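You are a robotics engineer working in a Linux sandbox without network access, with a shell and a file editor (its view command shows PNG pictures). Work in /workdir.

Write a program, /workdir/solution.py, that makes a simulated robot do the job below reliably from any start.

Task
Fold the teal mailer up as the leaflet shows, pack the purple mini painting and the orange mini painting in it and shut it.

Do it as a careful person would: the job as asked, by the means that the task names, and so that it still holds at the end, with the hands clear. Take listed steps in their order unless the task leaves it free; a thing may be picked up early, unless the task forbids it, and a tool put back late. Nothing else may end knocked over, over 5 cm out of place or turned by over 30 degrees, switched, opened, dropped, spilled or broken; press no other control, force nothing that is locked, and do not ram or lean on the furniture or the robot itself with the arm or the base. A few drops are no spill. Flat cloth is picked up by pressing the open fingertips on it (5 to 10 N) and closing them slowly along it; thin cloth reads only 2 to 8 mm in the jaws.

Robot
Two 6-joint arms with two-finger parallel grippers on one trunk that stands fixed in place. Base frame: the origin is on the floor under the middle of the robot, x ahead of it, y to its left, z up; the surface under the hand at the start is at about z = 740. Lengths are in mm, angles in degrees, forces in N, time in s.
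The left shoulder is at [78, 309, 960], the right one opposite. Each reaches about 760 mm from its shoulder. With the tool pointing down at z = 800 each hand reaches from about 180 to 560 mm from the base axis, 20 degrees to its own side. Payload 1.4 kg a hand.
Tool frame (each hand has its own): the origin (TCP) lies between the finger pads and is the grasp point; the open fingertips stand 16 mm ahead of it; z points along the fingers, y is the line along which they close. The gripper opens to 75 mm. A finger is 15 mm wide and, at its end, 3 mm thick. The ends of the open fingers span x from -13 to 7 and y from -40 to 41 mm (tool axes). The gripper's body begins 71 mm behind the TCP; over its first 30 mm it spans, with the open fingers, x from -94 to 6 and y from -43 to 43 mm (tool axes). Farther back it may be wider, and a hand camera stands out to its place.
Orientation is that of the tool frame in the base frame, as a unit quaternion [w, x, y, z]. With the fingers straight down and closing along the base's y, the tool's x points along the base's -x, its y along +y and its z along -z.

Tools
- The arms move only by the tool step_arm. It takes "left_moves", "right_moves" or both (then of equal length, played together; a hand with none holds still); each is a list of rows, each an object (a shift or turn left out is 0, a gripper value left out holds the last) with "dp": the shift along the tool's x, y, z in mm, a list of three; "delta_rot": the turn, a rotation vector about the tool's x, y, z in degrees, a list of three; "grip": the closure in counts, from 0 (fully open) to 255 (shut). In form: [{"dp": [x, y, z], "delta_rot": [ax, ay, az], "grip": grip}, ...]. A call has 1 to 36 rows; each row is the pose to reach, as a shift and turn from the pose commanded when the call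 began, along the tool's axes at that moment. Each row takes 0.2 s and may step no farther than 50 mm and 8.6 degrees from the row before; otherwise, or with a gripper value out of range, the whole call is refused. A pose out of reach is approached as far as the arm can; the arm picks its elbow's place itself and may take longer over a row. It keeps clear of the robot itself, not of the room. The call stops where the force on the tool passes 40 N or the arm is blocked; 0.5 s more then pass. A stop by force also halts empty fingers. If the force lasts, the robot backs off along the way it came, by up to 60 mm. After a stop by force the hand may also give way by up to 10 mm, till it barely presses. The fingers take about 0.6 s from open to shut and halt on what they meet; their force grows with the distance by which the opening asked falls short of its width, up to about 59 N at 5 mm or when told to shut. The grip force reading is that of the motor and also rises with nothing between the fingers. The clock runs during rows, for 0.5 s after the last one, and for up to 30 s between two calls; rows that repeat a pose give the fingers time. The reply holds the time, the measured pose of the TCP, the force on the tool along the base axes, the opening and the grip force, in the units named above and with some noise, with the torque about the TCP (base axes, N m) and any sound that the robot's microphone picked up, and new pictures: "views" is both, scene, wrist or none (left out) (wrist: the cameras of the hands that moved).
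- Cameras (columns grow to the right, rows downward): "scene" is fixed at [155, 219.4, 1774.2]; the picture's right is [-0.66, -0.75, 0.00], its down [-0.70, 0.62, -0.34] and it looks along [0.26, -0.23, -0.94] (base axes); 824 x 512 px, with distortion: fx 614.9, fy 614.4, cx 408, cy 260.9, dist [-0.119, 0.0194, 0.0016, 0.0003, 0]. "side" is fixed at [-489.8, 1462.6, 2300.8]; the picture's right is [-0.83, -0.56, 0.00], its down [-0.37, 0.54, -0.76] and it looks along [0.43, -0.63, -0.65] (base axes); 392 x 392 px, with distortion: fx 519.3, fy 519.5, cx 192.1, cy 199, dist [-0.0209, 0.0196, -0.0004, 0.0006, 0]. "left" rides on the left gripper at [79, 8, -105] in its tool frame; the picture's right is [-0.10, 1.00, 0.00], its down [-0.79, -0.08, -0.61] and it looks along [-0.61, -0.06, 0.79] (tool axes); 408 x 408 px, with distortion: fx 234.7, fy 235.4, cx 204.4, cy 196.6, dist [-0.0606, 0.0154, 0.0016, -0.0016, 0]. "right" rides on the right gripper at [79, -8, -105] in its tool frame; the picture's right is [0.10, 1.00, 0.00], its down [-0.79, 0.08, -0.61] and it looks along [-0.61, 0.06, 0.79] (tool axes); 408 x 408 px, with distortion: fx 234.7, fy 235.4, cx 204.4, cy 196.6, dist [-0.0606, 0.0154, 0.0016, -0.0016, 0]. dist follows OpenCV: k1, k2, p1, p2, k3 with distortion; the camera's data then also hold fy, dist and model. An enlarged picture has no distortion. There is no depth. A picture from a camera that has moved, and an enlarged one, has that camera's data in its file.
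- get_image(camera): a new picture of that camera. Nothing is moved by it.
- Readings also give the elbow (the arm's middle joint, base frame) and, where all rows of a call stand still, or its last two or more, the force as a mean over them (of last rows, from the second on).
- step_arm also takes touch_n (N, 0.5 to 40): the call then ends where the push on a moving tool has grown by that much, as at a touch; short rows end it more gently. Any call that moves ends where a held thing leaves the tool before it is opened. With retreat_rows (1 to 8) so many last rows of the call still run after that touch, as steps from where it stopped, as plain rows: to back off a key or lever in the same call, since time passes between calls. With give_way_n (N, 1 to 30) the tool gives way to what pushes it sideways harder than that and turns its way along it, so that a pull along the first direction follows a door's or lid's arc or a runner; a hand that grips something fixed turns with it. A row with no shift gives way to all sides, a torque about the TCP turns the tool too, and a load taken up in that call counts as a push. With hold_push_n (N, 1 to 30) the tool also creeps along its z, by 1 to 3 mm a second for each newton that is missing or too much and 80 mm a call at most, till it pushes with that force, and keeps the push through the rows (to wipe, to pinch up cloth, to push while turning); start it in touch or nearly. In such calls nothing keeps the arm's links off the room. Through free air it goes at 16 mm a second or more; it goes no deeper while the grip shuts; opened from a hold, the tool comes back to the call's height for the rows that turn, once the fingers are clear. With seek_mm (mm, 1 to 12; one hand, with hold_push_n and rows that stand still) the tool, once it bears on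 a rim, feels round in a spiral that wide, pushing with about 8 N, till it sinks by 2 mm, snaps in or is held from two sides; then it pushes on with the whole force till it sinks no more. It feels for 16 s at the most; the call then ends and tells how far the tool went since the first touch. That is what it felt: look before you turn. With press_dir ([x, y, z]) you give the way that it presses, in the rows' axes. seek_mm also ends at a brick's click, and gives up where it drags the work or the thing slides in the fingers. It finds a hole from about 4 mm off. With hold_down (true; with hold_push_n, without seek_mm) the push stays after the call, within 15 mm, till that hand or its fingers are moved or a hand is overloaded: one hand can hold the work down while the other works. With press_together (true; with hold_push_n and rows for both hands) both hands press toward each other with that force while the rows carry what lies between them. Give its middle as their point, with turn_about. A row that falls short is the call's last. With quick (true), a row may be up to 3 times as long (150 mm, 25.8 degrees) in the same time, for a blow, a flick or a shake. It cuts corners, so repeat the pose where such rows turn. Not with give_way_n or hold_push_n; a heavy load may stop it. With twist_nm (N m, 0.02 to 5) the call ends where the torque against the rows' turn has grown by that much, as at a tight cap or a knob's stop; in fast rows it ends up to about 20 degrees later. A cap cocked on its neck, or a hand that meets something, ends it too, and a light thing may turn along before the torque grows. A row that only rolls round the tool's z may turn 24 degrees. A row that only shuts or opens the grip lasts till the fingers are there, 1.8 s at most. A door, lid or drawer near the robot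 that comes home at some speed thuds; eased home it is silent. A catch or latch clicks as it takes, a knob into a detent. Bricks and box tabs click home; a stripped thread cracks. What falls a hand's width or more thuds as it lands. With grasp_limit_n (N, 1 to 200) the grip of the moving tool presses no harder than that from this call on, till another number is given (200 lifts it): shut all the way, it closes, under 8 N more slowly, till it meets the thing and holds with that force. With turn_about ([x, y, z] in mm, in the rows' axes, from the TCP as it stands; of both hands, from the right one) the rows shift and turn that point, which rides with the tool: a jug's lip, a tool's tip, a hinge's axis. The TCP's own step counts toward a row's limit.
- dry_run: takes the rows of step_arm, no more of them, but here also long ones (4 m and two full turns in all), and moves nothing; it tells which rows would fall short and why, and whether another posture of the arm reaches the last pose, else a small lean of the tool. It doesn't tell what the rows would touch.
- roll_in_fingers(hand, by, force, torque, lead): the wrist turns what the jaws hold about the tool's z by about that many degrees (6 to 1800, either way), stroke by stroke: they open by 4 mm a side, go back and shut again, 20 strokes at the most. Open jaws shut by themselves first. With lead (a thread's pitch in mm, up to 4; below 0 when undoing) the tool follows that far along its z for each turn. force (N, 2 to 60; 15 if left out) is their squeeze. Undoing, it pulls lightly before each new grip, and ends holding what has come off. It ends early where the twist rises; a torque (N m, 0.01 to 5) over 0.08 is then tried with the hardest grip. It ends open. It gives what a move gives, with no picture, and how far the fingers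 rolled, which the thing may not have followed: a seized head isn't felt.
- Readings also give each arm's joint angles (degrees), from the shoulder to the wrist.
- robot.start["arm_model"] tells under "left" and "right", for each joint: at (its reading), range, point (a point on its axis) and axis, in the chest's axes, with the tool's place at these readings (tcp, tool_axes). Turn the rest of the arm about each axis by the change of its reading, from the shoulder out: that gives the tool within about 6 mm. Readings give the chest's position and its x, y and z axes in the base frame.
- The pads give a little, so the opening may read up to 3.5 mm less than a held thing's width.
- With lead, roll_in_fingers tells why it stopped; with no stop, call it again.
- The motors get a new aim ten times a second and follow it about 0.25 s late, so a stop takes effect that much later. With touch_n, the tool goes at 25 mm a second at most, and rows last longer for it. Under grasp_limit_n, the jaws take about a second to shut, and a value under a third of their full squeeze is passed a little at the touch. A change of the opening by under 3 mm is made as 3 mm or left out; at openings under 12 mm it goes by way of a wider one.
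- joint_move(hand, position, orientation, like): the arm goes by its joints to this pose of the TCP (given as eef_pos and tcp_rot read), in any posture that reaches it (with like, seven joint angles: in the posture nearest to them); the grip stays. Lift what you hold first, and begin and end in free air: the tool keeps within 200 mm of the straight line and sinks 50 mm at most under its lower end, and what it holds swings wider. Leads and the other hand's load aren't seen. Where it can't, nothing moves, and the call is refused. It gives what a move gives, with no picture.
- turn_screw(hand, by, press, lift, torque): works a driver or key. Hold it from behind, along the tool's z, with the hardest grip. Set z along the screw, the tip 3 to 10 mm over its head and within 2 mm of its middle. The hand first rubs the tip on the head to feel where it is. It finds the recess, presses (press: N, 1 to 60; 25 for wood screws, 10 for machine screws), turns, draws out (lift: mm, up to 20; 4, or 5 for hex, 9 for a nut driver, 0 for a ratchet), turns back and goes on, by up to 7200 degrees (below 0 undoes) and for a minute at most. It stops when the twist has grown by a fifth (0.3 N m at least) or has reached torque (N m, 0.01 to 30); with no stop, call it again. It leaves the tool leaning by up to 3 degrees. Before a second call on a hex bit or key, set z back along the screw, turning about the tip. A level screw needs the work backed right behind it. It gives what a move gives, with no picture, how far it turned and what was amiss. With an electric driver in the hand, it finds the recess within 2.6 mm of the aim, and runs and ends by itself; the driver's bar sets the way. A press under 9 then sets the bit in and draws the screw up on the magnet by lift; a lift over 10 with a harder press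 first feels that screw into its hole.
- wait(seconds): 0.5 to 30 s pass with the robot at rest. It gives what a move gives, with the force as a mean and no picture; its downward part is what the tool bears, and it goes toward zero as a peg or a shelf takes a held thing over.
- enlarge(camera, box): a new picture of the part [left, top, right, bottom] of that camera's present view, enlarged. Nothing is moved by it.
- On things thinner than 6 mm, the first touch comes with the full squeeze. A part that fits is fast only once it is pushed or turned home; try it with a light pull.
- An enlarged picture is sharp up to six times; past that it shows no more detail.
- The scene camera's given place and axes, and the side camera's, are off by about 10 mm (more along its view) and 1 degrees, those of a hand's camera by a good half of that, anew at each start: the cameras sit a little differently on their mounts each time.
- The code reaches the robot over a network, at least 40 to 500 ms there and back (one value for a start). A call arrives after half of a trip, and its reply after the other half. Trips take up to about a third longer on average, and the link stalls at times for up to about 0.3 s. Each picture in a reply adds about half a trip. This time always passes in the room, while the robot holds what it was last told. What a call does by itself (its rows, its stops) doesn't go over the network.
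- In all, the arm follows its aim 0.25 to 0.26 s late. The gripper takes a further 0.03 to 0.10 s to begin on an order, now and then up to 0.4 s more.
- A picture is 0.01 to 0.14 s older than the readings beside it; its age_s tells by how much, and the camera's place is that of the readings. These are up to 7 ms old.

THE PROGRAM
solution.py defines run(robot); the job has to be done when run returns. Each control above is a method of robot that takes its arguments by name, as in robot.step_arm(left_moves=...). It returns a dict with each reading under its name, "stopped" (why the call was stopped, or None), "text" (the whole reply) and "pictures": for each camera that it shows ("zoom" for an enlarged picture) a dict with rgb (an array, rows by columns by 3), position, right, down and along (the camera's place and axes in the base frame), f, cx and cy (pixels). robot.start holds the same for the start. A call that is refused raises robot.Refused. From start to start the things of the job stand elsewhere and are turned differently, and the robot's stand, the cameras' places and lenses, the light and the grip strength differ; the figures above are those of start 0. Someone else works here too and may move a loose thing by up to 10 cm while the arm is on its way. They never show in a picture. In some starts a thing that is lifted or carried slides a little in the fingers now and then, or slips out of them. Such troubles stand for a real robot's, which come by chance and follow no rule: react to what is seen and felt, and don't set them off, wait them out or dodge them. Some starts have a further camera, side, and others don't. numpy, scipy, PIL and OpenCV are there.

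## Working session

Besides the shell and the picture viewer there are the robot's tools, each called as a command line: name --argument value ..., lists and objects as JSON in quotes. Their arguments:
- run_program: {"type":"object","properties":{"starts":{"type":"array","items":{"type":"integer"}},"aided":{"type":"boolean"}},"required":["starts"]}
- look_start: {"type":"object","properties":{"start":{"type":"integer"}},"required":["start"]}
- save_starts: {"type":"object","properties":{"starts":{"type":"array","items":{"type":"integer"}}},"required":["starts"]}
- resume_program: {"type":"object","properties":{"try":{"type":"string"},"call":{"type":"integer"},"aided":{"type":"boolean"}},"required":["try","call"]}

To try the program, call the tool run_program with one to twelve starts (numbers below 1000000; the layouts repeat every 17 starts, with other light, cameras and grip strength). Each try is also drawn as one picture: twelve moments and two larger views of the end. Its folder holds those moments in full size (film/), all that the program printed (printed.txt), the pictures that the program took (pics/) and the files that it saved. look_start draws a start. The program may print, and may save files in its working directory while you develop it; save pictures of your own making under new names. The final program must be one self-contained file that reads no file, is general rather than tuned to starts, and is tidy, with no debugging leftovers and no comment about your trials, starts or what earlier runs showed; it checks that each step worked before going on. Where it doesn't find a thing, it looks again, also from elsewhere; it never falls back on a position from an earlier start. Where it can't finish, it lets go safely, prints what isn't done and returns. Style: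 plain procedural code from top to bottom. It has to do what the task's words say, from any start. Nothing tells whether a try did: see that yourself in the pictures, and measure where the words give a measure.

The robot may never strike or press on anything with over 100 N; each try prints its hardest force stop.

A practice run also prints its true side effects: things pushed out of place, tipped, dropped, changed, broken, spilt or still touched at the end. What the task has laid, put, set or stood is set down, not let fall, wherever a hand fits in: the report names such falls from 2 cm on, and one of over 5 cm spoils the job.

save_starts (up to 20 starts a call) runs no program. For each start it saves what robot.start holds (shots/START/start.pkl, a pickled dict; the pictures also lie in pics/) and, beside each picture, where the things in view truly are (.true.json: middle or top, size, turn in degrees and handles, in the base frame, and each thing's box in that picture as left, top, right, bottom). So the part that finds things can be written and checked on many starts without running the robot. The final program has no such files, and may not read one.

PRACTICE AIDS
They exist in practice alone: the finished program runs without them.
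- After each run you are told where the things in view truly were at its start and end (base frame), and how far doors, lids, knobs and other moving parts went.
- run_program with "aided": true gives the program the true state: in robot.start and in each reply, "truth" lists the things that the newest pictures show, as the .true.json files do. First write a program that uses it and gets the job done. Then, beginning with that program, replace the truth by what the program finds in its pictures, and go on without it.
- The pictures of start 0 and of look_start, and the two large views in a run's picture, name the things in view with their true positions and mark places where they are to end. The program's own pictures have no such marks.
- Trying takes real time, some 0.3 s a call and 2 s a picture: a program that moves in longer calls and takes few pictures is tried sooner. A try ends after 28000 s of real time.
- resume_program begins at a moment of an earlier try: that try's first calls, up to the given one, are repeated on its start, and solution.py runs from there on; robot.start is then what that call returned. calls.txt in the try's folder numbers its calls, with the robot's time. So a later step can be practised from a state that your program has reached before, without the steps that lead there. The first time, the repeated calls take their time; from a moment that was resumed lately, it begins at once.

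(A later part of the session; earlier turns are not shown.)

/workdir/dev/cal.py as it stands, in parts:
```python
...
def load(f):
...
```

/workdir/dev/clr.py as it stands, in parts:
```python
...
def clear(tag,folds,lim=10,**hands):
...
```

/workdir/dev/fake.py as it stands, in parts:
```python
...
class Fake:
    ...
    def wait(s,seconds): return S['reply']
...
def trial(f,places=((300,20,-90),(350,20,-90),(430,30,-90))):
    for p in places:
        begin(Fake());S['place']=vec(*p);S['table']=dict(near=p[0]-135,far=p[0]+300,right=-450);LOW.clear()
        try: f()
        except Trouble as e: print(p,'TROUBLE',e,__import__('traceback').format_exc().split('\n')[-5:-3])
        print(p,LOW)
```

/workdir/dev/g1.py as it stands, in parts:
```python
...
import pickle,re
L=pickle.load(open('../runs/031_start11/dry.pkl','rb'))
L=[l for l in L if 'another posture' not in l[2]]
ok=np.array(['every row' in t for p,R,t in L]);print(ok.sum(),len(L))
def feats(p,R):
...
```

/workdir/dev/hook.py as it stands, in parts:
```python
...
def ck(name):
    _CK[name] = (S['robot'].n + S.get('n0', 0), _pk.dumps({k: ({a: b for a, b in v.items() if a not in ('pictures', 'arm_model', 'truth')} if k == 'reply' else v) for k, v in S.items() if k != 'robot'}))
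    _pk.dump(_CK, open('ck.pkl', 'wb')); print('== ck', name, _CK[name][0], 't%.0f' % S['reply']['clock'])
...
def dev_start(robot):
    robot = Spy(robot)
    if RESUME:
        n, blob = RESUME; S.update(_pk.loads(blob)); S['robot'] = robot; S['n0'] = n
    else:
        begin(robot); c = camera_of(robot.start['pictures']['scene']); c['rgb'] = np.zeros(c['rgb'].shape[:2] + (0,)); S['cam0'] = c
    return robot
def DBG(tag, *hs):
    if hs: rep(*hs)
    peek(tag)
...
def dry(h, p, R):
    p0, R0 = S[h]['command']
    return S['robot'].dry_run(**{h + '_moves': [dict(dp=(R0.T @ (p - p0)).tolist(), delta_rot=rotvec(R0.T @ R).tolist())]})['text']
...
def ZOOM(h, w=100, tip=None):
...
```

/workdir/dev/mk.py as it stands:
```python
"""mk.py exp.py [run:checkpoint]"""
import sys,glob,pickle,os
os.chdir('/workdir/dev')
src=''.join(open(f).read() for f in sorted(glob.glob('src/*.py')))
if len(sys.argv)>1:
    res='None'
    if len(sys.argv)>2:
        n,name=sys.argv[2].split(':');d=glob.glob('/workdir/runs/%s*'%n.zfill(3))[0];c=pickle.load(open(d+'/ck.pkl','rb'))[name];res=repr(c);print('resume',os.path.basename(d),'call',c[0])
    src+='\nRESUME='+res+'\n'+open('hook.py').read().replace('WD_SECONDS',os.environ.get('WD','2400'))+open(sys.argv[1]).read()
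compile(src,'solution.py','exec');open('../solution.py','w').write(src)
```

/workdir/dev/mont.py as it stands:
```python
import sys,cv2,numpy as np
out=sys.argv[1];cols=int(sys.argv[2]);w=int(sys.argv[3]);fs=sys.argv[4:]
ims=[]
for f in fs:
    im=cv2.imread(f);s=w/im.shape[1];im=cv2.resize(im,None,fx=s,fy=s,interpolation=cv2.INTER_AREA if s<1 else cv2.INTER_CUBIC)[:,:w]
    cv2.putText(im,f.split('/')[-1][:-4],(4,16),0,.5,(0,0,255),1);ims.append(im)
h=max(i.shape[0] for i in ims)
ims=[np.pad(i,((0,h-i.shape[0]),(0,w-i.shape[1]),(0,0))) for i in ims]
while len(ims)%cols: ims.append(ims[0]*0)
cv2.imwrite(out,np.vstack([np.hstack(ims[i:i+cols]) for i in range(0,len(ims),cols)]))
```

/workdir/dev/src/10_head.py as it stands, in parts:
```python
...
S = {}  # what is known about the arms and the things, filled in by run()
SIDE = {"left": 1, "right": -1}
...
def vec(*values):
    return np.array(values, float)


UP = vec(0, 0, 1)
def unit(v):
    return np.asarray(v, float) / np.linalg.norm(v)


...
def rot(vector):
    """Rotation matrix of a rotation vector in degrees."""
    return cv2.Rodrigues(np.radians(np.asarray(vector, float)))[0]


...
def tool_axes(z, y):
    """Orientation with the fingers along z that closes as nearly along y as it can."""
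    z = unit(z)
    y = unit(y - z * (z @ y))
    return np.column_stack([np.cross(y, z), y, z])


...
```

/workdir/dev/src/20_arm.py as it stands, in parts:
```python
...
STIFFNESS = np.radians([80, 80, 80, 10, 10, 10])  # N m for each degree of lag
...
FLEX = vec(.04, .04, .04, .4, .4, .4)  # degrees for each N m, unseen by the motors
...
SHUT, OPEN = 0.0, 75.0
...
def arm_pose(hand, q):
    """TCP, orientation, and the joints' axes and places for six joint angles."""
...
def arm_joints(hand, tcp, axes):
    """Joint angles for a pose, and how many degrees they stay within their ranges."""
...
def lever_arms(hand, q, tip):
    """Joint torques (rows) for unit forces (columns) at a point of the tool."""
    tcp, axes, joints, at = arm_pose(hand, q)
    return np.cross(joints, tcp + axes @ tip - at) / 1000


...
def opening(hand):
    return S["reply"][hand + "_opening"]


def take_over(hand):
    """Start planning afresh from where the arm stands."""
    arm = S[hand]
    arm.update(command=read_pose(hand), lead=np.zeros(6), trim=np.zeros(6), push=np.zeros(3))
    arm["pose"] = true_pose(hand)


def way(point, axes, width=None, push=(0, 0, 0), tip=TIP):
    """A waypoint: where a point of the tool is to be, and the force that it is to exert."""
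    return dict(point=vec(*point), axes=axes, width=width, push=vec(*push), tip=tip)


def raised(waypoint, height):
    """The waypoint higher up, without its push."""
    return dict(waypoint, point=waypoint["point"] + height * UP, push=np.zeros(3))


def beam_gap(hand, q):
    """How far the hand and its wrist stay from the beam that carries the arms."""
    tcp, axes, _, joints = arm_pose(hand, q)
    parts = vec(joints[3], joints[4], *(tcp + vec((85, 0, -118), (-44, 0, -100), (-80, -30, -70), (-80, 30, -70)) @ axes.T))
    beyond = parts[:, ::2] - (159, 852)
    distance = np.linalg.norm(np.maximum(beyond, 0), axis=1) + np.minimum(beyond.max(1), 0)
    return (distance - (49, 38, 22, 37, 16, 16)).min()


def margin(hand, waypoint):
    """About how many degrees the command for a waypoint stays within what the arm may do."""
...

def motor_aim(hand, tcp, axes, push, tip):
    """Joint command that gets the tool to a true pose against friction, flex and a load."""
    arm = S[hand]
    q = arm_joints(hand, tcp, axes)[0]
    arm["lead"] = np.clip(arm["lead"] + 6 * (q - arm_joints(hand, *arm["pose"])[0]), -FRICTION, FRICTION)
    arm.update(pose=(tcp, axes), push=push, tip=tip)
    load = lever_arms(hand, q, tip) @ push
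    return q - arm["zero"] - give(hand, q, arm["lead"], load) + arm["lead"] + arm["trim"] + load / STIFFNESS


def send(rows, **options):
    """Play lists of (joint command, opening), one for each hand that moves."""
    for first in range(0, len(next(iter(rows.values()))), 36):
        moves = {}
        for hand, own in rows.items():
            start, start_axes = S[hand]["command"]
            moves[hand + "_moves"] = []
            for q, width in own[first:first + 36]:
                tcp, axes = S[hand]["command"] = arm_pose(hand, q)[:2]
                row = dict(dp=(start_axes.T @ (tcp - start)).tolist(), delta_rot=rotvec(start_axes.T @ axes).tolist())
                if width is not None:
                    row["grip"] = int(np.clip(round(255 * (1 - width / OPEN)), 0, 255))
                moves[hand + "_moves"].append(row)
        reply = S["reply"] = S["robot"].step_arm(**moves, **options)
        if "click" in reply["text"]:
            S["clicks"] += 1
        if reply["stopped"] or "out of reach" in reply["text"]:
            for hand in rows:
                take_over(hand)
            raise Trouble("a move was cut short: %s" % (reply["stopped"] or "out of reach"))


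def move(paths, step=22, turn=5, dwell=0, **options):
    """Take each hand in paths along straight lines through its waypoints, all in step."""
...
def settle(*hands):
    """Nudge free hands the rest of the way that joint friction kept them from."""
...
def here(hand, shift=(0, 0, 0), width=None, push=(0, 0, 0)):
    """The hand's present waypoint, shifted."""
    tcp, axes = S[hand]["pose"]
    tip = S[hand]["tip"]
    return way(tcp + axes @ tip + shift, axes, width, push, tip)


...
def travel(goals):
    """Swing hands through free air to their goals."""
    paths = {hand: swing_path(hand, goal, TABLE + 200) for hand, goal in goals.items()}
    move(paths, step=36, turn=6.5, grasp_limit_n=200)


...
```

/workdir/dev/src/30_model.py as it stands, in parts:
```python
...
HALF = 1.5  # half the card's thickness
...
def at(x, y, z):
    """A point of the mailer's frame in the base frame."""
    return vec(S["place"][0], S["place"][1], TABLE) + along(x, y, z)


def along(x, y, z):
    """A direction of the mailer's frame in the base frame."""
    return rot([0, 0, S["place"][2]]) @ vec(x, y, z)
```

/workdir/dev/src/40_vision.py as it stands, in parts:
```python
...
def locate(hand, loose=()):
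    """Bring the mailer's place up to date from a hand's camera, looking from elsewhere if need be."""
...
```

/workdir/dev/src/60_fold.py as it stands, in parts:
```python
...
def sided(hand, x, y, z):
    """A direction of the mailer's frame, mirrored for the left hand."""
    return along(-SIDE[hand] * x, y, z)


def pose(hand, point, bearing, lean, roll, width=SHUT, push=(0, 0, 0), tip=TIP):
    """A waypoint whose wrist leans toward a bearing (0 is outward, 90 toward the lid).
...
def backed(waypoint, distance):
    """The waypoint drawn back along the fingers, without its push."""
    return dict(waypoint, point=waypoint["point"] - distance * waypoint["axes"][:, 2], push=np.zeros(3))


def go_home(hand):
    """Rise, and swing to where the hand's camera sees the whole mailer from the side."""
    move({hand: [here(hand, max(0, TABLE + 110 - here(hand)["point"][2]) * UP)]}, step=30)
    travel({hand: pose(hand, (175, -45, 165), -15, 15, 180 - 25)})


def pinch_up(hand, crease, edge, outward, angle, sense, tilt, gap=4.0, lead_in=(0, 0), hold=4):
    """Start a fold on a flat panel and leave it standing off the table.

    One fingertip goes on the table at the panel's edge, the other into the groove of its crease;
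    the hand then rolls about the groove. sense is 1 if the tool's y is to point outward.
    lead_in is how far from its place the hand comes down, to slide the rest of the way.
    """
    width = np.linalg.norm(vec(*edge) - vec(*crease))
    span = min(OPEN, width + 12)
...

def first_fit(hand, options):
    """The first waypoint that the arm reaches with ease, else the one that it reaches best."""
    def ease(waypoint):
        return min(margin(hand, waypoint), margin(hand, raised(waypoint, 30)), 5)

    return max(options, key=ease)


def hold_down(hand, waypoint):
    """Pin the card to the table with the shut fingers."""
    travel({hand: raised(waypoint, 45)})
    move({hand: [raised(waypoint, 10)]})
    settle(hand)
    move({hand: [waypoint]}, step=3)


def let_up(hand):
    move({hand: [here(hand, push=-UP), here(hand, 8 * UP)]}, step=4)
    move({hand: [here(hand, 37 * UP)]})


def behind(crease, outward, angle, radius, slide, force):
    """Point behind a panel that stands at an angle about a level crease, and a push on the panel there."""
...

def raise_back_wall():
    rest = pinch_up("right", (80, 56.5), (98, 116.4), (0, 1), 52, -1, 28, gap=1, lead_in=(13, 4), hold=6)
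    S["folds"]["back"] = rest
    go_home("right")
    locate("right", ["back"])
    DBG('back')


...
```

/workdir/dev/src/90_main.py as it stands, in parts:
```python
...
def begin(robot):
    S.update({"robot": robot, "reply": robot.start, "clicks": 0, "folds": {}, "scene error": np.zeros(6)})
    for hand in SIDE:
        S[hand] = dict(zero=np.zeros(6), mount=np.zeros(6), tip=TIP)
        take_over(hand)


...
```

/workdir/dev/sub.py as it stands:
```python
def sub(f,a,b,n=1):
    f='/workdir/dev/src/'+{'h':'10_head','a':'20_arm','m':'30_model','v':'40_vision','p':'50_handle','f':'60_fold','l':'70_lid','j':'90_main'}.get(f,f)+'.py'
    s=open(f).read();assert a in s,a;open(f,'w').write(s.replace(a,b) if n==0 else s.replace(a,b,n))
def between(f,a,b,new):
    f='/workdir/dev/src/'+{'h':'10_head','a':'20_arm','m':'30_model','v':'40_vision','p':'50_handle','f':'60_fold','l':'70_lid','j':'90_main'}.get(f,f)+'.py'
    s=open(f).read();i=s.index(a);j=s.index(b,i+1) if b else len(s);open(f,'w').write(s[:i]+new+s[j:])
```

resume_program --try "029_start11" --call 137 --aided true

```text
start 11: the program ran to its end; ended at 226 s after 19 calls; force stops 0; side effects: none; picture: runs/032_start11/film.png
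truly, at the start (base frame, mm): teal mailer middle [405.0, 61.0, 741.0], turned -70.0 degrees; purple mini painting middle [314.0, -186.0, 749.0], turned -115.0 degrees; teal mailer inside top [409.0, 62.0, 743.0], turned -70.0 degrees; orange mini painting middle [477.0, -279.0, 749.0], turned 2.0 degrees; teal mailer left front ear middle [285.0, 134.0, 741.0], turned to -0.0 degrees (shut 90.0, open 0.0); teal mailer front wall middle [323.0, 30.0, 741.0], turned to 0.0 degrees (shut 90.0, open 0.0); teal mailer left outer wall middle [363.0, 173.0, 741.0], turned to -0.0 degrees (shut 90.0, open 0.0); teal mailer left wall top middle [351.0, 206.0, 741.0], turned to 0.0 degrees (shut 90.0, open 0.0); teal mailer right front ear middle [362.0, -72.0, 741.0], turned to -0.0 degrees (shut 90.0, open 0.0); teal mailer left inner wall middle [339.0, 238.0, 741.0], turned to 0.0 degrees (shut 90.0, open 0.0); teal mailer right inner wall middle [471.0, -117.0, 741.0], turned to 0.0 degrees (shut 90.0, open 0.0); teal mailer left back ear middle [448.0, 194.0, 741.0], turned to 0.0 degrees (shut 90.0, open 0.0); teal mailer right wall top middle [459.0, -84.0, 741.0], turned to 0.0 degrees (shut 90.0, open 0.0); teal mailer back wall middle [488.0, 91.0, 741.0], turned to -0.0 degrees (shut 90.0, open 0.0); teal mailer right outer wall middle [447.0, -52.0, 741.0], turned to -0.0 degrees (shut 90.0, open 0.0); teal mailer right back ear middle [524.0, -12.0, 741.0], turned to 0.0 degrees (shut 90.0, open 0.0)
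truly, at the end (base frame, mm): teal mailer middle [344.0, 25.0, 742.0], turned -92.0 degrees; purple mini painting middle [278.0, -337.0, 749.0], turned 179.0 degrees; teal mailer inside top [348.0, 25.0, 743.0], turned -92.0 degrees; orange mini painting middle [498.0, -341.0, 749.0], turned -1.0 degrees; teal mailer left inner wall middle [351.0, 214.0, 742.0], turned to -0.0 degrees (shut 90.0, open 0.0); teal mailer left wall top middle [350.0, 180.0, 741.0], turned to 0.0 degrees (shut 90.0, open 0.0); teal mailer right inner wall middle [337.0, -164.0, 742.0], turned to 0.0 degrees (shut 90.0, open 0.0); teal mailer right wall top middle [338.0, -130.0, 742.0], turned to 0.0 degrees (shut 90.0, open 0.0); teal mailer left outer wall middle [348.0, 145.0, 741.0], turned to -0.0 degrees (shut 90.0, open 0.0); teal mailer left front ear middle [261.0, 138.0, 742.0], turned to 0.0 degrees (shut 90.0, open 0.0); teal mailer right outer wall middle [339.0, -95.0, 742.0], turned to 0.0 degrees (shut 90.0, open 0.0); teal mailer right front ear middle [253.0, -82.0, 742.0], turned to 0.0 degrees (shut 90.0, open 0.0); teal mailer right back ear middle [426.0, -88.0, 742.0], turned to 0.8 degrees (shut 90.0, open 0.0); teal mailer left back ear middle [435.0, 132.0, 742.0], turned to 0.0 degrees (shut 90.0, open 0.0); teal mailer front wall middle [256.0, 28.0, 742.0], turned to 0.0 degrees (shut 90.0, open 0.0); teal mailer back wall middle [432.0, 22.0, 741.0], turned to -0.0 degrees (shut 90.0, open 0.0)
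truly, parts that move: teal mailer left front ear turns from 90 (shut) to 0 (open) degrees: -0 at the start, -0 to -0 on the way, 0 at the end; teal mailer front wall turns from 90 (shut) to 0 (open) degrees: 0 at the start, 0 to 0 on the way, 0 at the end; teal mailer left outer wall turns from 90 (shut) to 0 (open) degrees: -0 at the start, -0 to -0 on the way, -0 at the end; teal mailer left wall top turns from 90 (shut) to 0 (open) degrees: 0 at the start, 0 to 0 on the way, 0 at the end; teal mailer right front ear turns from 90 (shut) to 0 (open) degrees: -0 at the start, -0 to -0 on the way, 0 at the end; teal mailer left inner wall turns from 90 (shut) to 0 (open) degrees: 0 at the start, 0 to 0 on the way, -0 at the end; teal mailer right inner wall turns from 90 (shut) to 0 (open) degrees: 0 at the start, 0 to 0 on the way, 0 at the end; teal mailer left back ear turns from 90 (shut) to 0 (open) degrees: 0 at the start, 0 to 0 on the way, 0 at the end
   t213 r [99.2 83.8  3.6] e[11.6  2.2  2.1] o74.0/0.1
   t217 r [89.1 54.7  3.7] e[10.3  2.1  3.2] o54.8/0.1
  T226 back box [344.0, 25.0, 742.0] -92.0 0 RBE=1
== ck backpinch 156 t226
```

```bash
cd /workdir/dev; python3 mont.py /tmp/m.png 2 600 ../runs/032_start11/z0*.png; cut -c1-150 ../runs/032_start11/calls.txt | tail -20
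```

```text
137 198.7 s get_image
138 200.0 s step_arm
139 203.2 s step_arm
140 205.1 s step_arm
141 205.4 s get_image
142 207.0 s step_arm
143 207.9 s step_arm
144 208.9 s step_arm
145 209.8 s step_arm
146 213.0 s step_arm
147 213.2 s enlarge
148 216.3 s step_arm
149 217.3 s step_arm
150 217.5 s enlarge
151 220.4 s step_arm
152 222.2 s step_arm
153 223.5 s step_arm
154 225.5 s step_arm
155 225.7 s get_image
156 226.2 s enlarge
```

View /tmp/m.png

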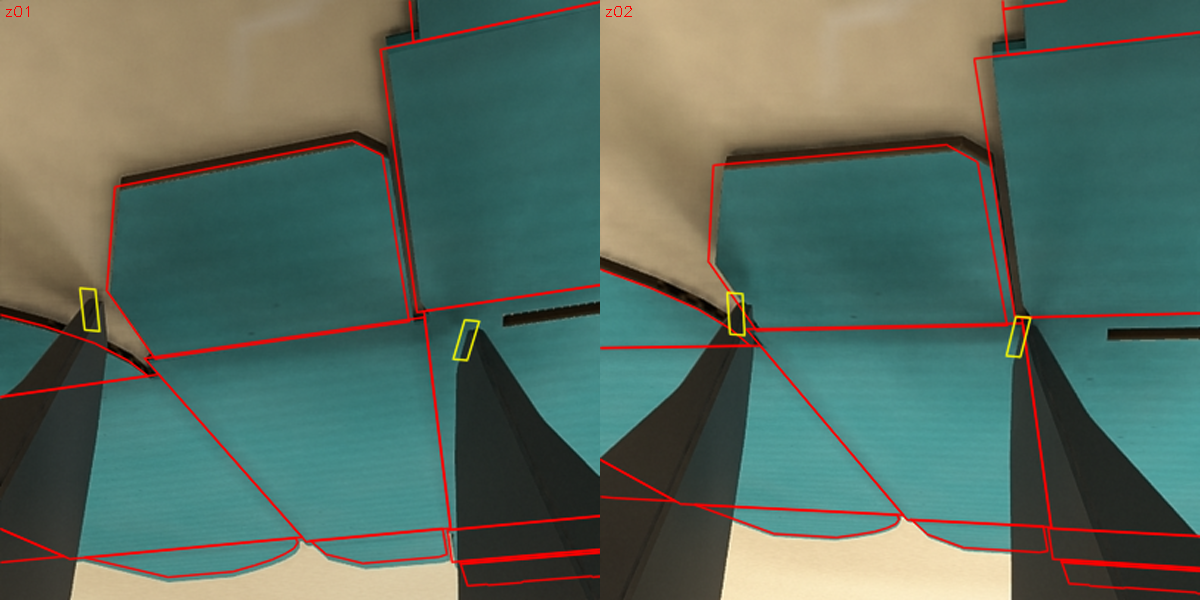

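```bash
cd /workdir/dev; cat > /tmp/p.py <<'E'
import sys;sys.path.insert(0,'/workdir/dev')
from sub import *
between('f','def pinch_up','def first_fit','''def pinch_up(hand, crease, edge, outward, angle, sense, tilt, gap=3.5, hold=4, roll=-4, press=16):
    """Start a fold on a flat panel and leave it standing off the table.

    One fingertip goes on the table at the panel's edge, the other into the groove of its crease;
    the hand then rolls about the groove. sense is 1 if the tool's y is to point outward.
    """
    width = np.linalg.norm(vec(*edge) - vec(*crease))
    span = min(OPEN, width + 10)
    sense *= -SIDE[hand]

    def grip(turn, jaws, press, height=0.0):
        line = unit(sided(hand, *(vec(*edge) - vec(*crease)), 0))
        hinge = np.cross(sided(hand, *outward, 0), UP)
        axes = tool_axes(-UP, sense * line) @ rot([0, -tilt, 0])
        middle = at(0, 0, HALF + height) + sided(hand, *crease, 0) + line * (width + gap - span / 2)
        return way(middle, rot(hinge * turn) @ axes, jaws, -press * UP, vec(2 + np.clip(tilt / 4, -4, 4), 0, 16))

    travel({hand: grip(roll, span, 0, 55)})
    locate(hand)
    move({hand: [grip(roll, span, 0, 7)]})
    settle(hand)
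    move({hand: [grip(roll, span, press)]}, step=3)
    ZOOM(hand)
    move({hand: [grip(roll, width - 9, press)]}, grasp_limit_n=press)
    ZOOM(hand)
    tip = S[hand]["tip"] - (0, sense * (opening(hand) / 2 + HALF), 0)
    groove = S[hand]["pose"][0] + S[hand]["pose"][1] @ tip

    def rolled(turn, jaws=None):
        return dict(grip(turn, jaws, press), point=groove, tip=tip)

    caught = opening(hand) > width - 7
    turns = [turn for turn in range(0, angle + 1, 2) if margin(hand, rolled(turn)) > 1]
    if caught:
        move({hand: [rolled(turn) for turn in turns]}, turn=2, grasp_limit_n=9)
        wait(hold)
        DBG('pinch', hand)
        caught = opening(hand) > width - 7
        move({hand: [rolled(.45 * turns[-1])]}, turn=3)
    move({hand: [here(hand, width=width + 6, push=-press * UP), here(hand, push=-UP)]}, grasp_limit_n=200)
    move({hand: [backed(here(hand), 45)]}, step=10)
    return .4 * turns[-1] if caught else 0


''')
sub('f','(80, 56.5), (98, 116.4), (0, 1), 52, -1, 28, gap=1, lead_in=(13, 4), hold=6)','(80, 56.5), (103, 116), (0, 1), 52, -1, 20, hold=6)')
E
python3 /tmp/p.py
cat > x3.py <<'E'
def run(robot):
    dev_start(robot)
    go_home('left');go_home('right')
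    for kw in (dict(roll=-4,press=16),dict(roll=-2,press=14)):
      for name,a in (('notch',((80, 56.5), (103, 116), (0, 1), 14, -1, 20)),('ear',((85,82),(137.6,82),(1,0),14,1,0)),('front',((62,-56.5),(62,-119.3),(0,-1),14,1,20)),('inner',((158,0),(219.4,0),(1,0),14,1,0))):
        print(name,kw)
        try: print('  ->',pinch_up('right',*a,hold=.5,**kw))
        except Trouble as e: print(e)
E
cat > d6.py <<'E'
from fake import *
for name,a in (('notch',((80, 56.5), (103, 116), (0, 1), 14, -1, 20)),('ear',((85,82),(137.6,82),(1,0),14,1,0)),('ear',((85,82),(137.6,82),(1,0),14,-1,0)),('front',((62,-56.5),(62,-119.3),(0,-1),14,1,20)),('inner',((158,0),(219.4,0),(1,0),14,1,0)),('inner',((158,0),(219.4,0),(1,0),14,-1,0))):
    print(name);trial(lambda:pinch_up('right',*a),[(350,20,-90)])
E
python3 d6.py; python3 mk.py x3.py 29:placed
```

```text
notch
(350, 20, -90) {}
ear
(350, 20, -90) TROUBLE the right arm can't reach a waypoint ['  File "<string>", line 925, in pinch_up', '  File "<string>", line 299, in travel']
(350, 20, -90) {}
ear
(350, 20, -90) {}
front
(350, 20, -90) {}
inner
(350, 20, -90) TROUBLE the right arm can't reach a waypoint ['  File "<string>", line 925, in pinch_up', '  File "<string>", line 299, in travel']
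(350, 20, -90) {}
inner
(350, 20, -90) {}
resume 029_start11 call 137
```

```bash
cd /workdir/dev; sed -i 's/(1,0),14,1,0)/(1,0),14,-1,0)/g' x3.py; python3 mk.py x3.py 29:placed
```

```text
resume 029_start11 call 137
```

resume_program --try "029_start11" --call 137 --aided true

```text
start 11: the program ran to its end; ended at 372 s after 102 calls; force stops 1, the hardest at 44 N; side effects: none; picture: runs/033_start11/film.png
truly, at the start (base frame, mm): teal mailer middle [405.0, 61.0, 741.0], turned -70.0 degrees; purple mini painting middle [314.0, -186.0, 749.0], turned -115.0 degrees; teal mailer inside top [409.0, 62.0, 743.0], turned -70.0 degrees; orange mini painting middle [477.0, -279.0, 749.0], turned 2.0 degrees; teal mailer left front ear middle [285.0, 134.0, 741.0], turned to -0.0 degrees (shut 90.0, open 0.0); teal mailer front wall middle [323.0, 30.0, 741.0], turned to 0.0 degrees (shut 90.0, open 0.0); teal mailer left outer wall middle [363.0, 173.0, 741.0], turned to -0.0 degrees (shut 90.0, open 0.0); teal mailer left wall top middle [351.0, 206.0, 741.0], turned to 0.0 degrees (shut 90.0, open 0.0); teal mailer right front ear middle [362.0, -72.0, 741.0], turned to -0.0 degrees (shut 90.0, open 0.0); teal mailer left inner wall middle [339.0, 238.0, 741.0], turned to 0.0 degrees (shut 90.0, open 0.0); teal mailer right inner wall middle [471.0, -117.0, 741.0], turned to 0.0 degrees (shut 90.0, open 0.0); teal mailer left back ear middle [448.0, 194.0, 741.0], turned to 0.0 degrees (shut 90.0, open 0.0); teal mailer right wall top middle [459.0, -84.0, 741.0], turned to 0.0 degrees (shut 90.0, open 0.0); teal mailer back wall middle [488.0, 91.0, 741.0], turned to -0.0 degrees (shut 90.0, open 0.0); teal mailer right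 outer wall middle [447.0, -52.0, 741.0], turned to -0.0 degrees (shut 90.0, open 0.0); teal mailer right back ear middle [524.0, -12.0, 741.0], turned to 0.0 degrees (shut 90.0, open 0.0)
truly, at the end (base frame, mm): teal mailer middle [350.0, -26.0, 742.0], turned -85.0 degrees; purple mini painting middle [278.0, -337.0, 749.0], turned 179.0 degrees; teal mailer inside top [354.0, -25.0, 743.0], turned -85.0 degrees; orange mini painting middle [498.0, -341.0, 749.0], turned -1.0 degrees; teal mailer right inner wall middle [367.0, -214.0, 743.0], turned to 2.3 degrees (shut 90.0, open 0.0); teal mailer right wall top middle [364.0, -180.0, 742.0], turned to 0.3 degrees (shut 90.0, open 0.0); teal mailer right outer wall middle [361.0, -145.0, 742.0], turned to -0.1 degrees (shut 90.0, open 0.0); teal mailer right back ear middle [447.0, -127.0, 743.0], turned to 3.4 degrees (shut 90.0, open 0.0); teal mailer right front ear middle [274.0, -143.0, 742.0], turned to 0.0 degrees (shut 90.0, open 0.0); teal mailer left inner wall middle [333.0, 163.0, 742.0], turned to 0.0 degrees (shut 90.0, open 0.0); teal mailer left wall top middle [336.0, 129.0, 741.0], turned to 0.0 degrees (shut 90.0, open 0.0); teal mailer right lid wing middle [533.0, -110.0, 742.0], turned to 0.1 degrees (shut 90.0, open 0.0); teal mailer front wall middle [263.0, -34.0, 742.0], turned to 0.0 degrees (shut 90.0, open 0.0); teal mailer back wall middle [438.0, -18.0, 742.0], turned to -0.0 degrees (shut 90.0, open 0.0); teal mailer left outer wall middle [339.0, 94.0, 742.0], turned to 0.0 degrees (shut 90.0, open 0.0); teal mailer left front ear middle [254.0, 76.0, 742.0], turned to 0.0 degrees (shut 90.0, open 0.0)
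truly, parts that move: teal mailer left front ear turns from 90 (shut) to 0 (open) degrees: -0 at the start, -0 to -0 on the way, 0 at the end; teal mailer front wall turns from 90 (shut) to 0 (open) degrees: 0 at the start, 0 to 0 on the way, 0 at the end; teal mailer left outer wall turns from 90 (shut) to 0 (open) degrees: -0 at the start, -0 to -0 on the way, 0 at the end; teal mailer left wall top turns from 90 (shut) to 0 (open) degrees: 0 at the start, 0 to 0 on the way, 0 at the end; teal mailer right front ear turns from 90 (shut) to 0 (open) degrees: -0 at the start, -0 to 0.1 on the way, 0 at the end; teal mailer left inner wall turns from 90 (shut) to 0 (open) degrees: 0 at the start, 0 to 0 on the way, 0 at the end; teal mailer right inner wall turns from 90 (shut) to 0 (open) degrees: 0 at the start, 0 to 10.6 on the way, 2.3 at the end; teal mailer left back ear turns from 90 (shut) to 0 (open) degrees: 0 at the start, 0 to 0 on the way, 0 at the end
notch {'roll': -4, 'press': 16}
   t217 r [93.2 83.8  3.8] e[ 2.2 -1.1  2.3] o73.7/0.0
   t220 r [92.9 90.1  3.6] e[1.9 5.3 2.1] o56.4/11.2
  -> 0
ear {'roll': -4, 'press': 16}
   t236 r [109.9  84.1   4.3] e[0.1 2.1 2.8] o62.1/0.0
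   t242 r [112.8  83.8   3.7] e[3.  1.8 2.2] o53.7/12.6
   t248 r [83.8 83.9  5.2] e[2.3 1.9 1.7] o52.9/9.2
  T248 pinch box [345.0, 21.0, 742.0] -92.0 0 RBE=18
  -> 5.6000000000000005
front {'roll': -4, 'press': 16}
  >> right hand out of reach, approached as far as the arm can: row 11 (row 11: the arm would meet the robot's body; short by 8.0 mm and 1.0 degrees)
a move was cut short: out of reach
inner {'roll': -4, 'press': 16}
   t278 r [204.2 -34.5   3. ] e[ 17.  -34.5   1.5] o73.2/0.1
   t284 r [204.4 -33.9   2.8] e[ 17.2 -33.9   1.3] o58.9/12.9
   t289 r [170.8 -32.3   3.9] e[ 14.4 -32.3   0.3] o52.4/0.1
  T289 pinch box [349.0, -21.0, 742.0] -85.0 0 RBE=6 RIW=1 RWTp=-1
  -> 0
notch {'roll': -2, 'press': 14}
   t307 r [115.5  59.5   0.3] e[ 24.6 -25.3  -1.2] o72.9/0.1
   t309 r [119.1  67.5  -1.4] e[ 28.1 -17.3  -2.9] o54.5/0.0
  -> 0
ear {'roll': -2, 'press': 14}
   t324 r [130.5  59.8   3.3] e[ 20.7 -22.2   1.8] o62.4/0.2
   t327 r [122.   61.2   2.4] e[ 12.2 -20.8   0.9] o44.8/4.6
  -> 0
front {'roll': -2, 'press': 14}
  >> stopped in row 8 (right hand): the force on the tool passed its limit at 44 N (the readings are from after the stop); the commanded pose is now the measured one
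a move was cut short: stopped in row 8 (right hand): the force on the tool passed its limit at 44 N (the readings are from after the stop); the commanded pose is now the measured one
inner {'roll': -2, 'press': 14}
   t354 r [188.8  -2.7   3.1] e[ 1.6 -2.7  1.6] o72.4/0.0
   t360 r [186.9  -2.8   3. ] e[-0.3 -2.8  1.5] o68.3/10.5
   t365 r [150.7  -2.7   4.2] e[-0.9 -2.7  1.5] o67.8/7.1
  T365 pinch box [350.0, -26.0, 741.0] -85.0 0 RBE=3 RIW=11 RWTp=8
  -> 5.6000000000000005
```

```bash
cd /workdir/dev; cat > d6.py <<'E'
from fake import *
import pickle
c=pickle.load(open('../runs/029_start11/ck.pkl','rb'));S0=pickle.loads(c['placed'][1])
begin(Fake())
for h in SIDE: S[h]['zero']=S0[h]['zero']
S['place']=vec(353,25,-90.6)
go_home('left');go_home('right')
def Z(h):
    p,R=S[h]['command'];q=arm_joints(h,p,R)[0];J=arm_pose(h,q)[3];print(p,q,'wrist',J[4],'pitch',J[3],'elbow',J[2],'cam',p+R@vec(85,0,-118),beam_gap(h,q))
    L=S['left']['command'];print('left',L[0],L[0]+L[1]@vec(85,0,-118),L[0]+L[1]@vec(-44,0,-166))
clr.ZOOM=Z
pinch_up('right',(62,-56.5),(62,-119.3),(0,-1),14,1,20)
E
python3 d6.py; python3 mont.py /tmp/m.png 3 450 ../runs/033_start11/z0[1-4].png ../runs/033_start11/film/*0[45]*
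```

```text
[220. -95. 724.] [ 52.  31.  43.  12.   8. -33.] wrist [236. -75. 894.] pitch [233. -78. 968.] elbow [ 155. -178. 1187.] cam [ 220. -195.  830.] 27.498764007376394
left [300. 196. 920.] [ 311.  308. 1013.] [ 285.  197. 1091.]
[220. -95. 724.] [ 52.  31.  43.  12.   8. -33.] wrist [236. -75. 894.] pitch [233. -78. 968.] elbow [ 155. -178. 1187.] cam [ 220. -195.  830.] 27.498764007376394
left [300. 196. 920.] [ 311.  308. 1013.] [ 285.  197. 1091.]
```

View /tmp/m.png

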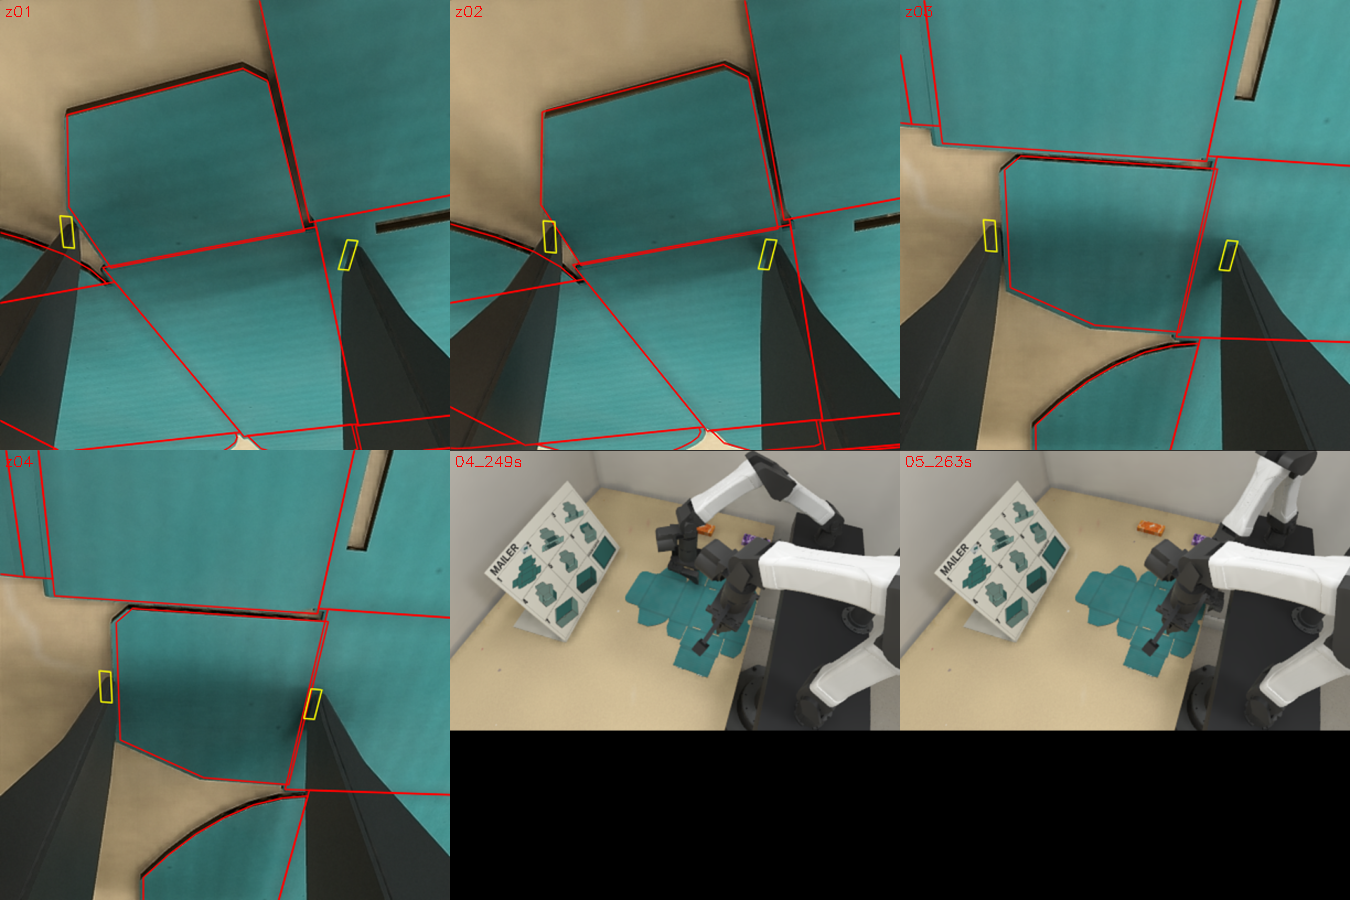

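```bash
cd /workdir/dev; cat > g2.py <<'E'
from clr import *
import pickle
L=pickle.load(open('../runs/031_start11/dry.pkl','rb'))
o=[]
for p,R,t in L:
    q=arm_joints('left',p,R)[0];g=beam_gap('left',q);ok='every row' in t
    cs=p+vec((7,43,-56),(7,-43,-56),(7,43,-84),(7,-43,-84),(0,0,16))@R.T
    if (ok and (g<0 or cs[:,0].min()<185)) or (not ok and g>3): o.append((ok,round(g),round(cs[:4,0].min()),round(cs[4,0]),round(p[2]),t[t.find('short by'):][:32]))
for x in sorted(o): print(x)
E
python3 g2.py
```

```text
(False, 5, 186, 263, 753, 'short by 8.0 mm and 6.0 degrees;')
(False, 6, 189, 240, 729, 'short by 24.0 mm and 12.0 degree')
(False, 15, 148, 183, 783, 'short by 6.0 mm and 3.0 degrees;')
(False, 21, 145, 167, 764, 'short by 14.0 mm and 4.0 degrees')
(False, 21, 146, 166, 776, 'short by 9.0 mm and 4.0 degrees;')
(False, 23, 151, 178, 780, 'short by 7.0 mm and 1.0 degrees;')
(False, 29, 153, 175, 764, 'short by 4.0 mm and 1.0 degrees;')
(True, -13, 166, 208, 703, 'h')
(True, -7, 145, 175, 707, 'h')
(True, -3, 206, 215, 729, 'h')
(True, -3, 240, 262, 757, 'h')
(True, -2, 157, 194, 756, 'h')
(True, -2, 185, 218, 762, 'h')
(True, -1, 169, 209, 764, 'h')
(True, -1, 178, 223, 716, 'h')
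(True, -1, 182, 180, 744, 'h')
(True, -1, 191, 181, 701, 'h')
(True, -1, 211, 227, 754, 'h')
(True, 0, 212, 283, 718, 'h')
(True, 1, 181, 217, 731, 'h')
(True, 3, 167, 215, 752, 'h')
(True, 4, 158, 212, 776, 'h')
(True, 4, 161, 227, 729, 'h')
(True, 4, 174, 209, 751, 'h')
(True, 5, 156, 175, 758, 'h')
(True, 5, 182, 193, 753, 'h')
(True, 6, 162, 199, 756, 'h')
(True, 6, 165, 228, 763, 'h')
(True, 7, 175, 227, 797, 'h')
(True, 10, 175, 256, 782, 'h')
(True, 11, 158, 177, 782, 'h')
(True, 12, 165, 187, 747, 'h')
(True, 12, 175, 174, 781, 'h')
(True, 15, 177, 245, 741, 'h')
(True, 15, 196, 185, 766, 'h')
(True, 16, 184, 219, 702, 'h')
(True, 18, 174, 222, 711, 'h')
(True, 18, 180, 225, 764, 'h')
(True, 20, 166, 177, 790, 'h')
(True, 21, 174, 180, 772, 'h')
(True, 22, 166, 192, 767, 'h')
(True, 23, 170, 174, 753, 'h')
(True, 24, 191, 180, 762, 'h')
(True, 25, 176, 251, 773, 'h')
(True, 31, 161, 187, 788, 'h')
(True, 31, 165, 175, 787, 'h')
(True, 33, 184, 229, 715, 'h')
(True, 42, 180, 205, 788, 'h')
(True, 46, 170, 198, 799, 'h')
(True, 46, 201, 174, 786, 'h')
```

```bash
cd /workdir/dev; cat > /tmp/p.py <<'E'
import sys;sys.path.insert(0,'/workdir/dev')
from sub import *
between('a','def beam_gap','def motor_aim','''def beam_gap(hand, q, width):
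    """How far the hand and its wrist stay from the beam that carries the arms."""
    tcp, axes, _, joints = arm_pose(hand, q)
    jaw = 22 + width / 2
    parts = vec((85, 0, -118), (-44, 0, -100), (-80, -30, -70), (-80, 30, -70), (0, jaw, -50), (0, -jaw, -50))
    beyond = np.vstack([joints[3:5], tcp + parts @ axes.T])[:, ::2] - (159, 852)
    distance = np.linalg.norm(np.maximum(beyond, 0), axis=1) + np.minimum(beyond.max(1), 0)
    return (distance - (49, 38, 22, 37, 16, 16, 20, 20)).min()


def margin(hand, waypoint):
    """About how many degrees the command for a waypoint stays within what the arm may do."""
    q, spare = arm_joints(hand, waypoint["point"] - waypoint["axes"] @ waypoint["tip"], waypoint["axes"])
    if spare < 0:
        return spare
    q = q - S[hand]["zero"] + lever_arms(hand, q, waypoint["tip"]) @ waypoint["push"] * (1 / STIFFNESS + FLEX)
    width = OPEN if waypoint["width"] is None else waypoint["width"]
    return min(arm_joints(hand, *arm_pose(hand, q)[:2])[1], beam_gap(hand, q, width) / 3)


''')
sub('a','''            for hand in rows:
                take_over(hand)
            raise''','''            raise''')
between('f','def pinch_up','def first_fit','''def pinch_up(hand, crease, edge, outward, angle, sense, tilt, hold=5):
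    """Start a fold on a flat panel; returns about the angle at which it is left standing.

    One fingertip presses on the crease while the other closes on the panel's edge;
    the hand then rolls about the crease. sense is 1 if the tool's y is to point outward.
    """
    width = np.linalg.norm(vec(*edge) - vec(*crease))
    line = unit(sided(hand, *(vec(*edge) - vec(*crease)), 0))
    hinge = np.cross(sided(hand, *outward, 0), UP)
    sense *= -SIDE[hand]

    def grip(turn, jaws, press, share=0.0, height=0.0):
        """The outer fingertip bears a share of the press."""
        axes = rot(hinge * turn) @ tool_axes(-UP, sense * line) @ rot([0, -tilt, 0])
        inner = vec(2 + np.clip(tilt / 4, -4, 4), -sense * max(jaws, width) / 2, 16)
        offset = vec(0, sense * share * width, 0)
        point = at(0, 0, 1 + height) + sided(hand, *crease, 0) - 1.5 * line + axes @ offset
        return way(point, axes, jaws, -press * UP, inner + offset)

    travel({hand: grip(-4, width + 6, 0, .35, 55)})
    locate(hand)
    move({hand: [grip(-4, width + 6, 0, .35, 8)]})
    settle(hand)
    move({hand: [grip(-4, width + 6, 14, .35)]}, step=3)
    ZOOM(hand)
    move({hand: [grip(-4, width - 2, 14, .35), grip(-3, width - 2, 14, .2), grip(-1, width - 9, 14, .1)]}, turn=.5, grasp_limit_n=9)
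    ZOOM(hand)
    turns = [turn for turn in range(0, angle + 1, 2) if margin(hand, grip(turn, width, 14)) > 1]
    move({hand: [grip(turn, width - 9, 14) for turn in turns]}, turn=2)
    wait(hold)
    DBG('pinch', hand)
    caught = opening(hand) > width - 7.5
    move({hand: [grip(.45 * turns[-1], width - 9, 14)]}, turn=3)
    move({hand: [grip(.45 * turns[-1], width + 6, 8), grip(.45 * turns[-1], width + 6, 0, height=3)]}, grasp_limit_n=200)
    move({hand: [backed(here(hand), 45)]}, step=10)
    return .4 * turns[-1] if caught else 0


''')
between('f','def raise_back_wall',None,'''def hold_base(hand, y):
    """Pin the base near one end, with the hand leaning out of the walls' way."""
    hold_down(hand, first_fit(hand, [pose(hand, (50, y, 2), bearing, lean, roll, push=(0, 0, -15))
                                     for lean in (35, 42) for bearing in (0, -10, 10) for roll in (0, 180)]))


def hold_side(hand, y=0):
    """Pin a side wall that still lies flat."""
    hold_down(hand, first_fit(hand, [pose(hand, (146, y, 2), bearing, lean, roll, push=(0, 0, -15))
                                     for lean in (25, 35) for bearing in (0, -15, 15, -30) for roll in (0, 180)]))


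def back_pusher(angle, force):
    point, push = behind((0, 56.5), (0, 1), angle, 52, 68, force)
    return pose("right", point, np.interp(angle, (30, 70), (5, 18)), np.interp(angle, (100, 140), (56, 45)), -90, push=push)


def push_back_wall(first, last):
    arc = np.arange(first, last + 1, 5)
    move({"right": [back_pusher(angle, np.interp(angle, (first, first + 40, 140), (1, 3, 4.5))) for angle in arc]}, step=6)
    wait(8)
    DBG('held', 'right', 'left')
    move({"right": [back_pusher(angle, 0) for angle in np.arange(last - 10, .45 * last, -5)]}, step=8)
    move({"right": [here("right", along(90, 0, 20))]})
    let_up("left")
    S["folds"]["back"] = .58 * last
    DBG('rest')


def raise_back_wall():
    S["folds"]["back"] = pinch_up("right", (80, 56.5), (103, 116), (0, 1), 52, -1, 20)
    go_home("right")
    locate("right", ["back"])
    DBG('back')


def stand_back_wall():
    hold_base("left", -15)
    entry = pose("right", (150, 128, 7), 5, 56, -90)
    travel({"right": raised(entry, 80)})
    move({"right": [entry]})
    settle("right")
    move({"right": [pose("right", (105, 126, 7), 5, 56, -90), pose("right", (70, 120, 12), 5, 56, -90, push=(-2, 0, 1))]}, step=6)
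    DBG('in', 'right')
    push_back_wall(35, 105)


def crease_back_wall():
    hold_side("left", 40)
    move({"right": [back_pusher(45, 0)]}, step=10)
    push_back_wall(50, 145)


''')
E
python3 /tmp/p.py
cat > d5.py <<'E'
from fake import *
trial(lambda:(go_home('left'),raise_back_wall(),stand_back_wall(),crease_back_wall(),go_home('left'),go_home('right')),((295,20,-90),(350,20,-90),(375,30,-90)))
S['place']=vec(350,20,-90)
for r in (0,180):
  for lean in (35,42):
    w=pose('left',(50,-15,2),0,lean,r)
    clear(f'hb {r} {lean}',dict(back=107),left=w,right=back_pusher(105,0))
  w=pose('left',(146,40,2),0,25,r)
  for a in (120,141): clear(f'hs {r} {a}',dict(back=a),left=w,right=back_pusher(a,0))
E
python3 d5.py
```

```text
(295, 20, -90) {}
(350, 20, -90) {}
(375, 30, -90) {}
hb 0 35 l m7 fin/table -1 fin/base 0 fin/LO 0 fin/LT 0 fin/LI 0 body/table 5 body/back 9 body/LBE 10 body/LT 9 body/LI 2 body/LW 1 cam/lid 0 cam/flap 0 cam/LW 4 | r m33 | hands 136
hb 0 42 l m8 fin/table -15 fin/base 0 fin/LO 0 fin/LT 0 fin/LI 0 body/table -9 body/LBE 10 body/LO 4 body/LT 1 body/LI 0 body/LW 3 cam/lid 0 cam/flap 0 cam/LW 2 | r m33 | hands 136
hs 0 120 l m25 fin/LI 1 | r m38 fin/back 4 | hands 190
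hs 0 141 l m25 fin/LI 1 | r m43 | hands 179
hb 180 35 l m46 body/back 9 body/lid 0 body/flap 7 body/LBE 10 body/LW 0 arm/lid 0 arm/flap 2 arm/LW 5 | r m33 | hands 100
hb 180 42 l m42 fin/base 3 body/back 10 body/lid 0 body/LBE 10 body/LW 0 arm/LW 3 | r m33 | hands 112
hs 180 120 l m46 fin/LBE 0 body/LW 0 | r m38 fin/back 4 | hands 158
hs 180 141 l m46 fin/LBE 0 | r m43 | hands 151
```

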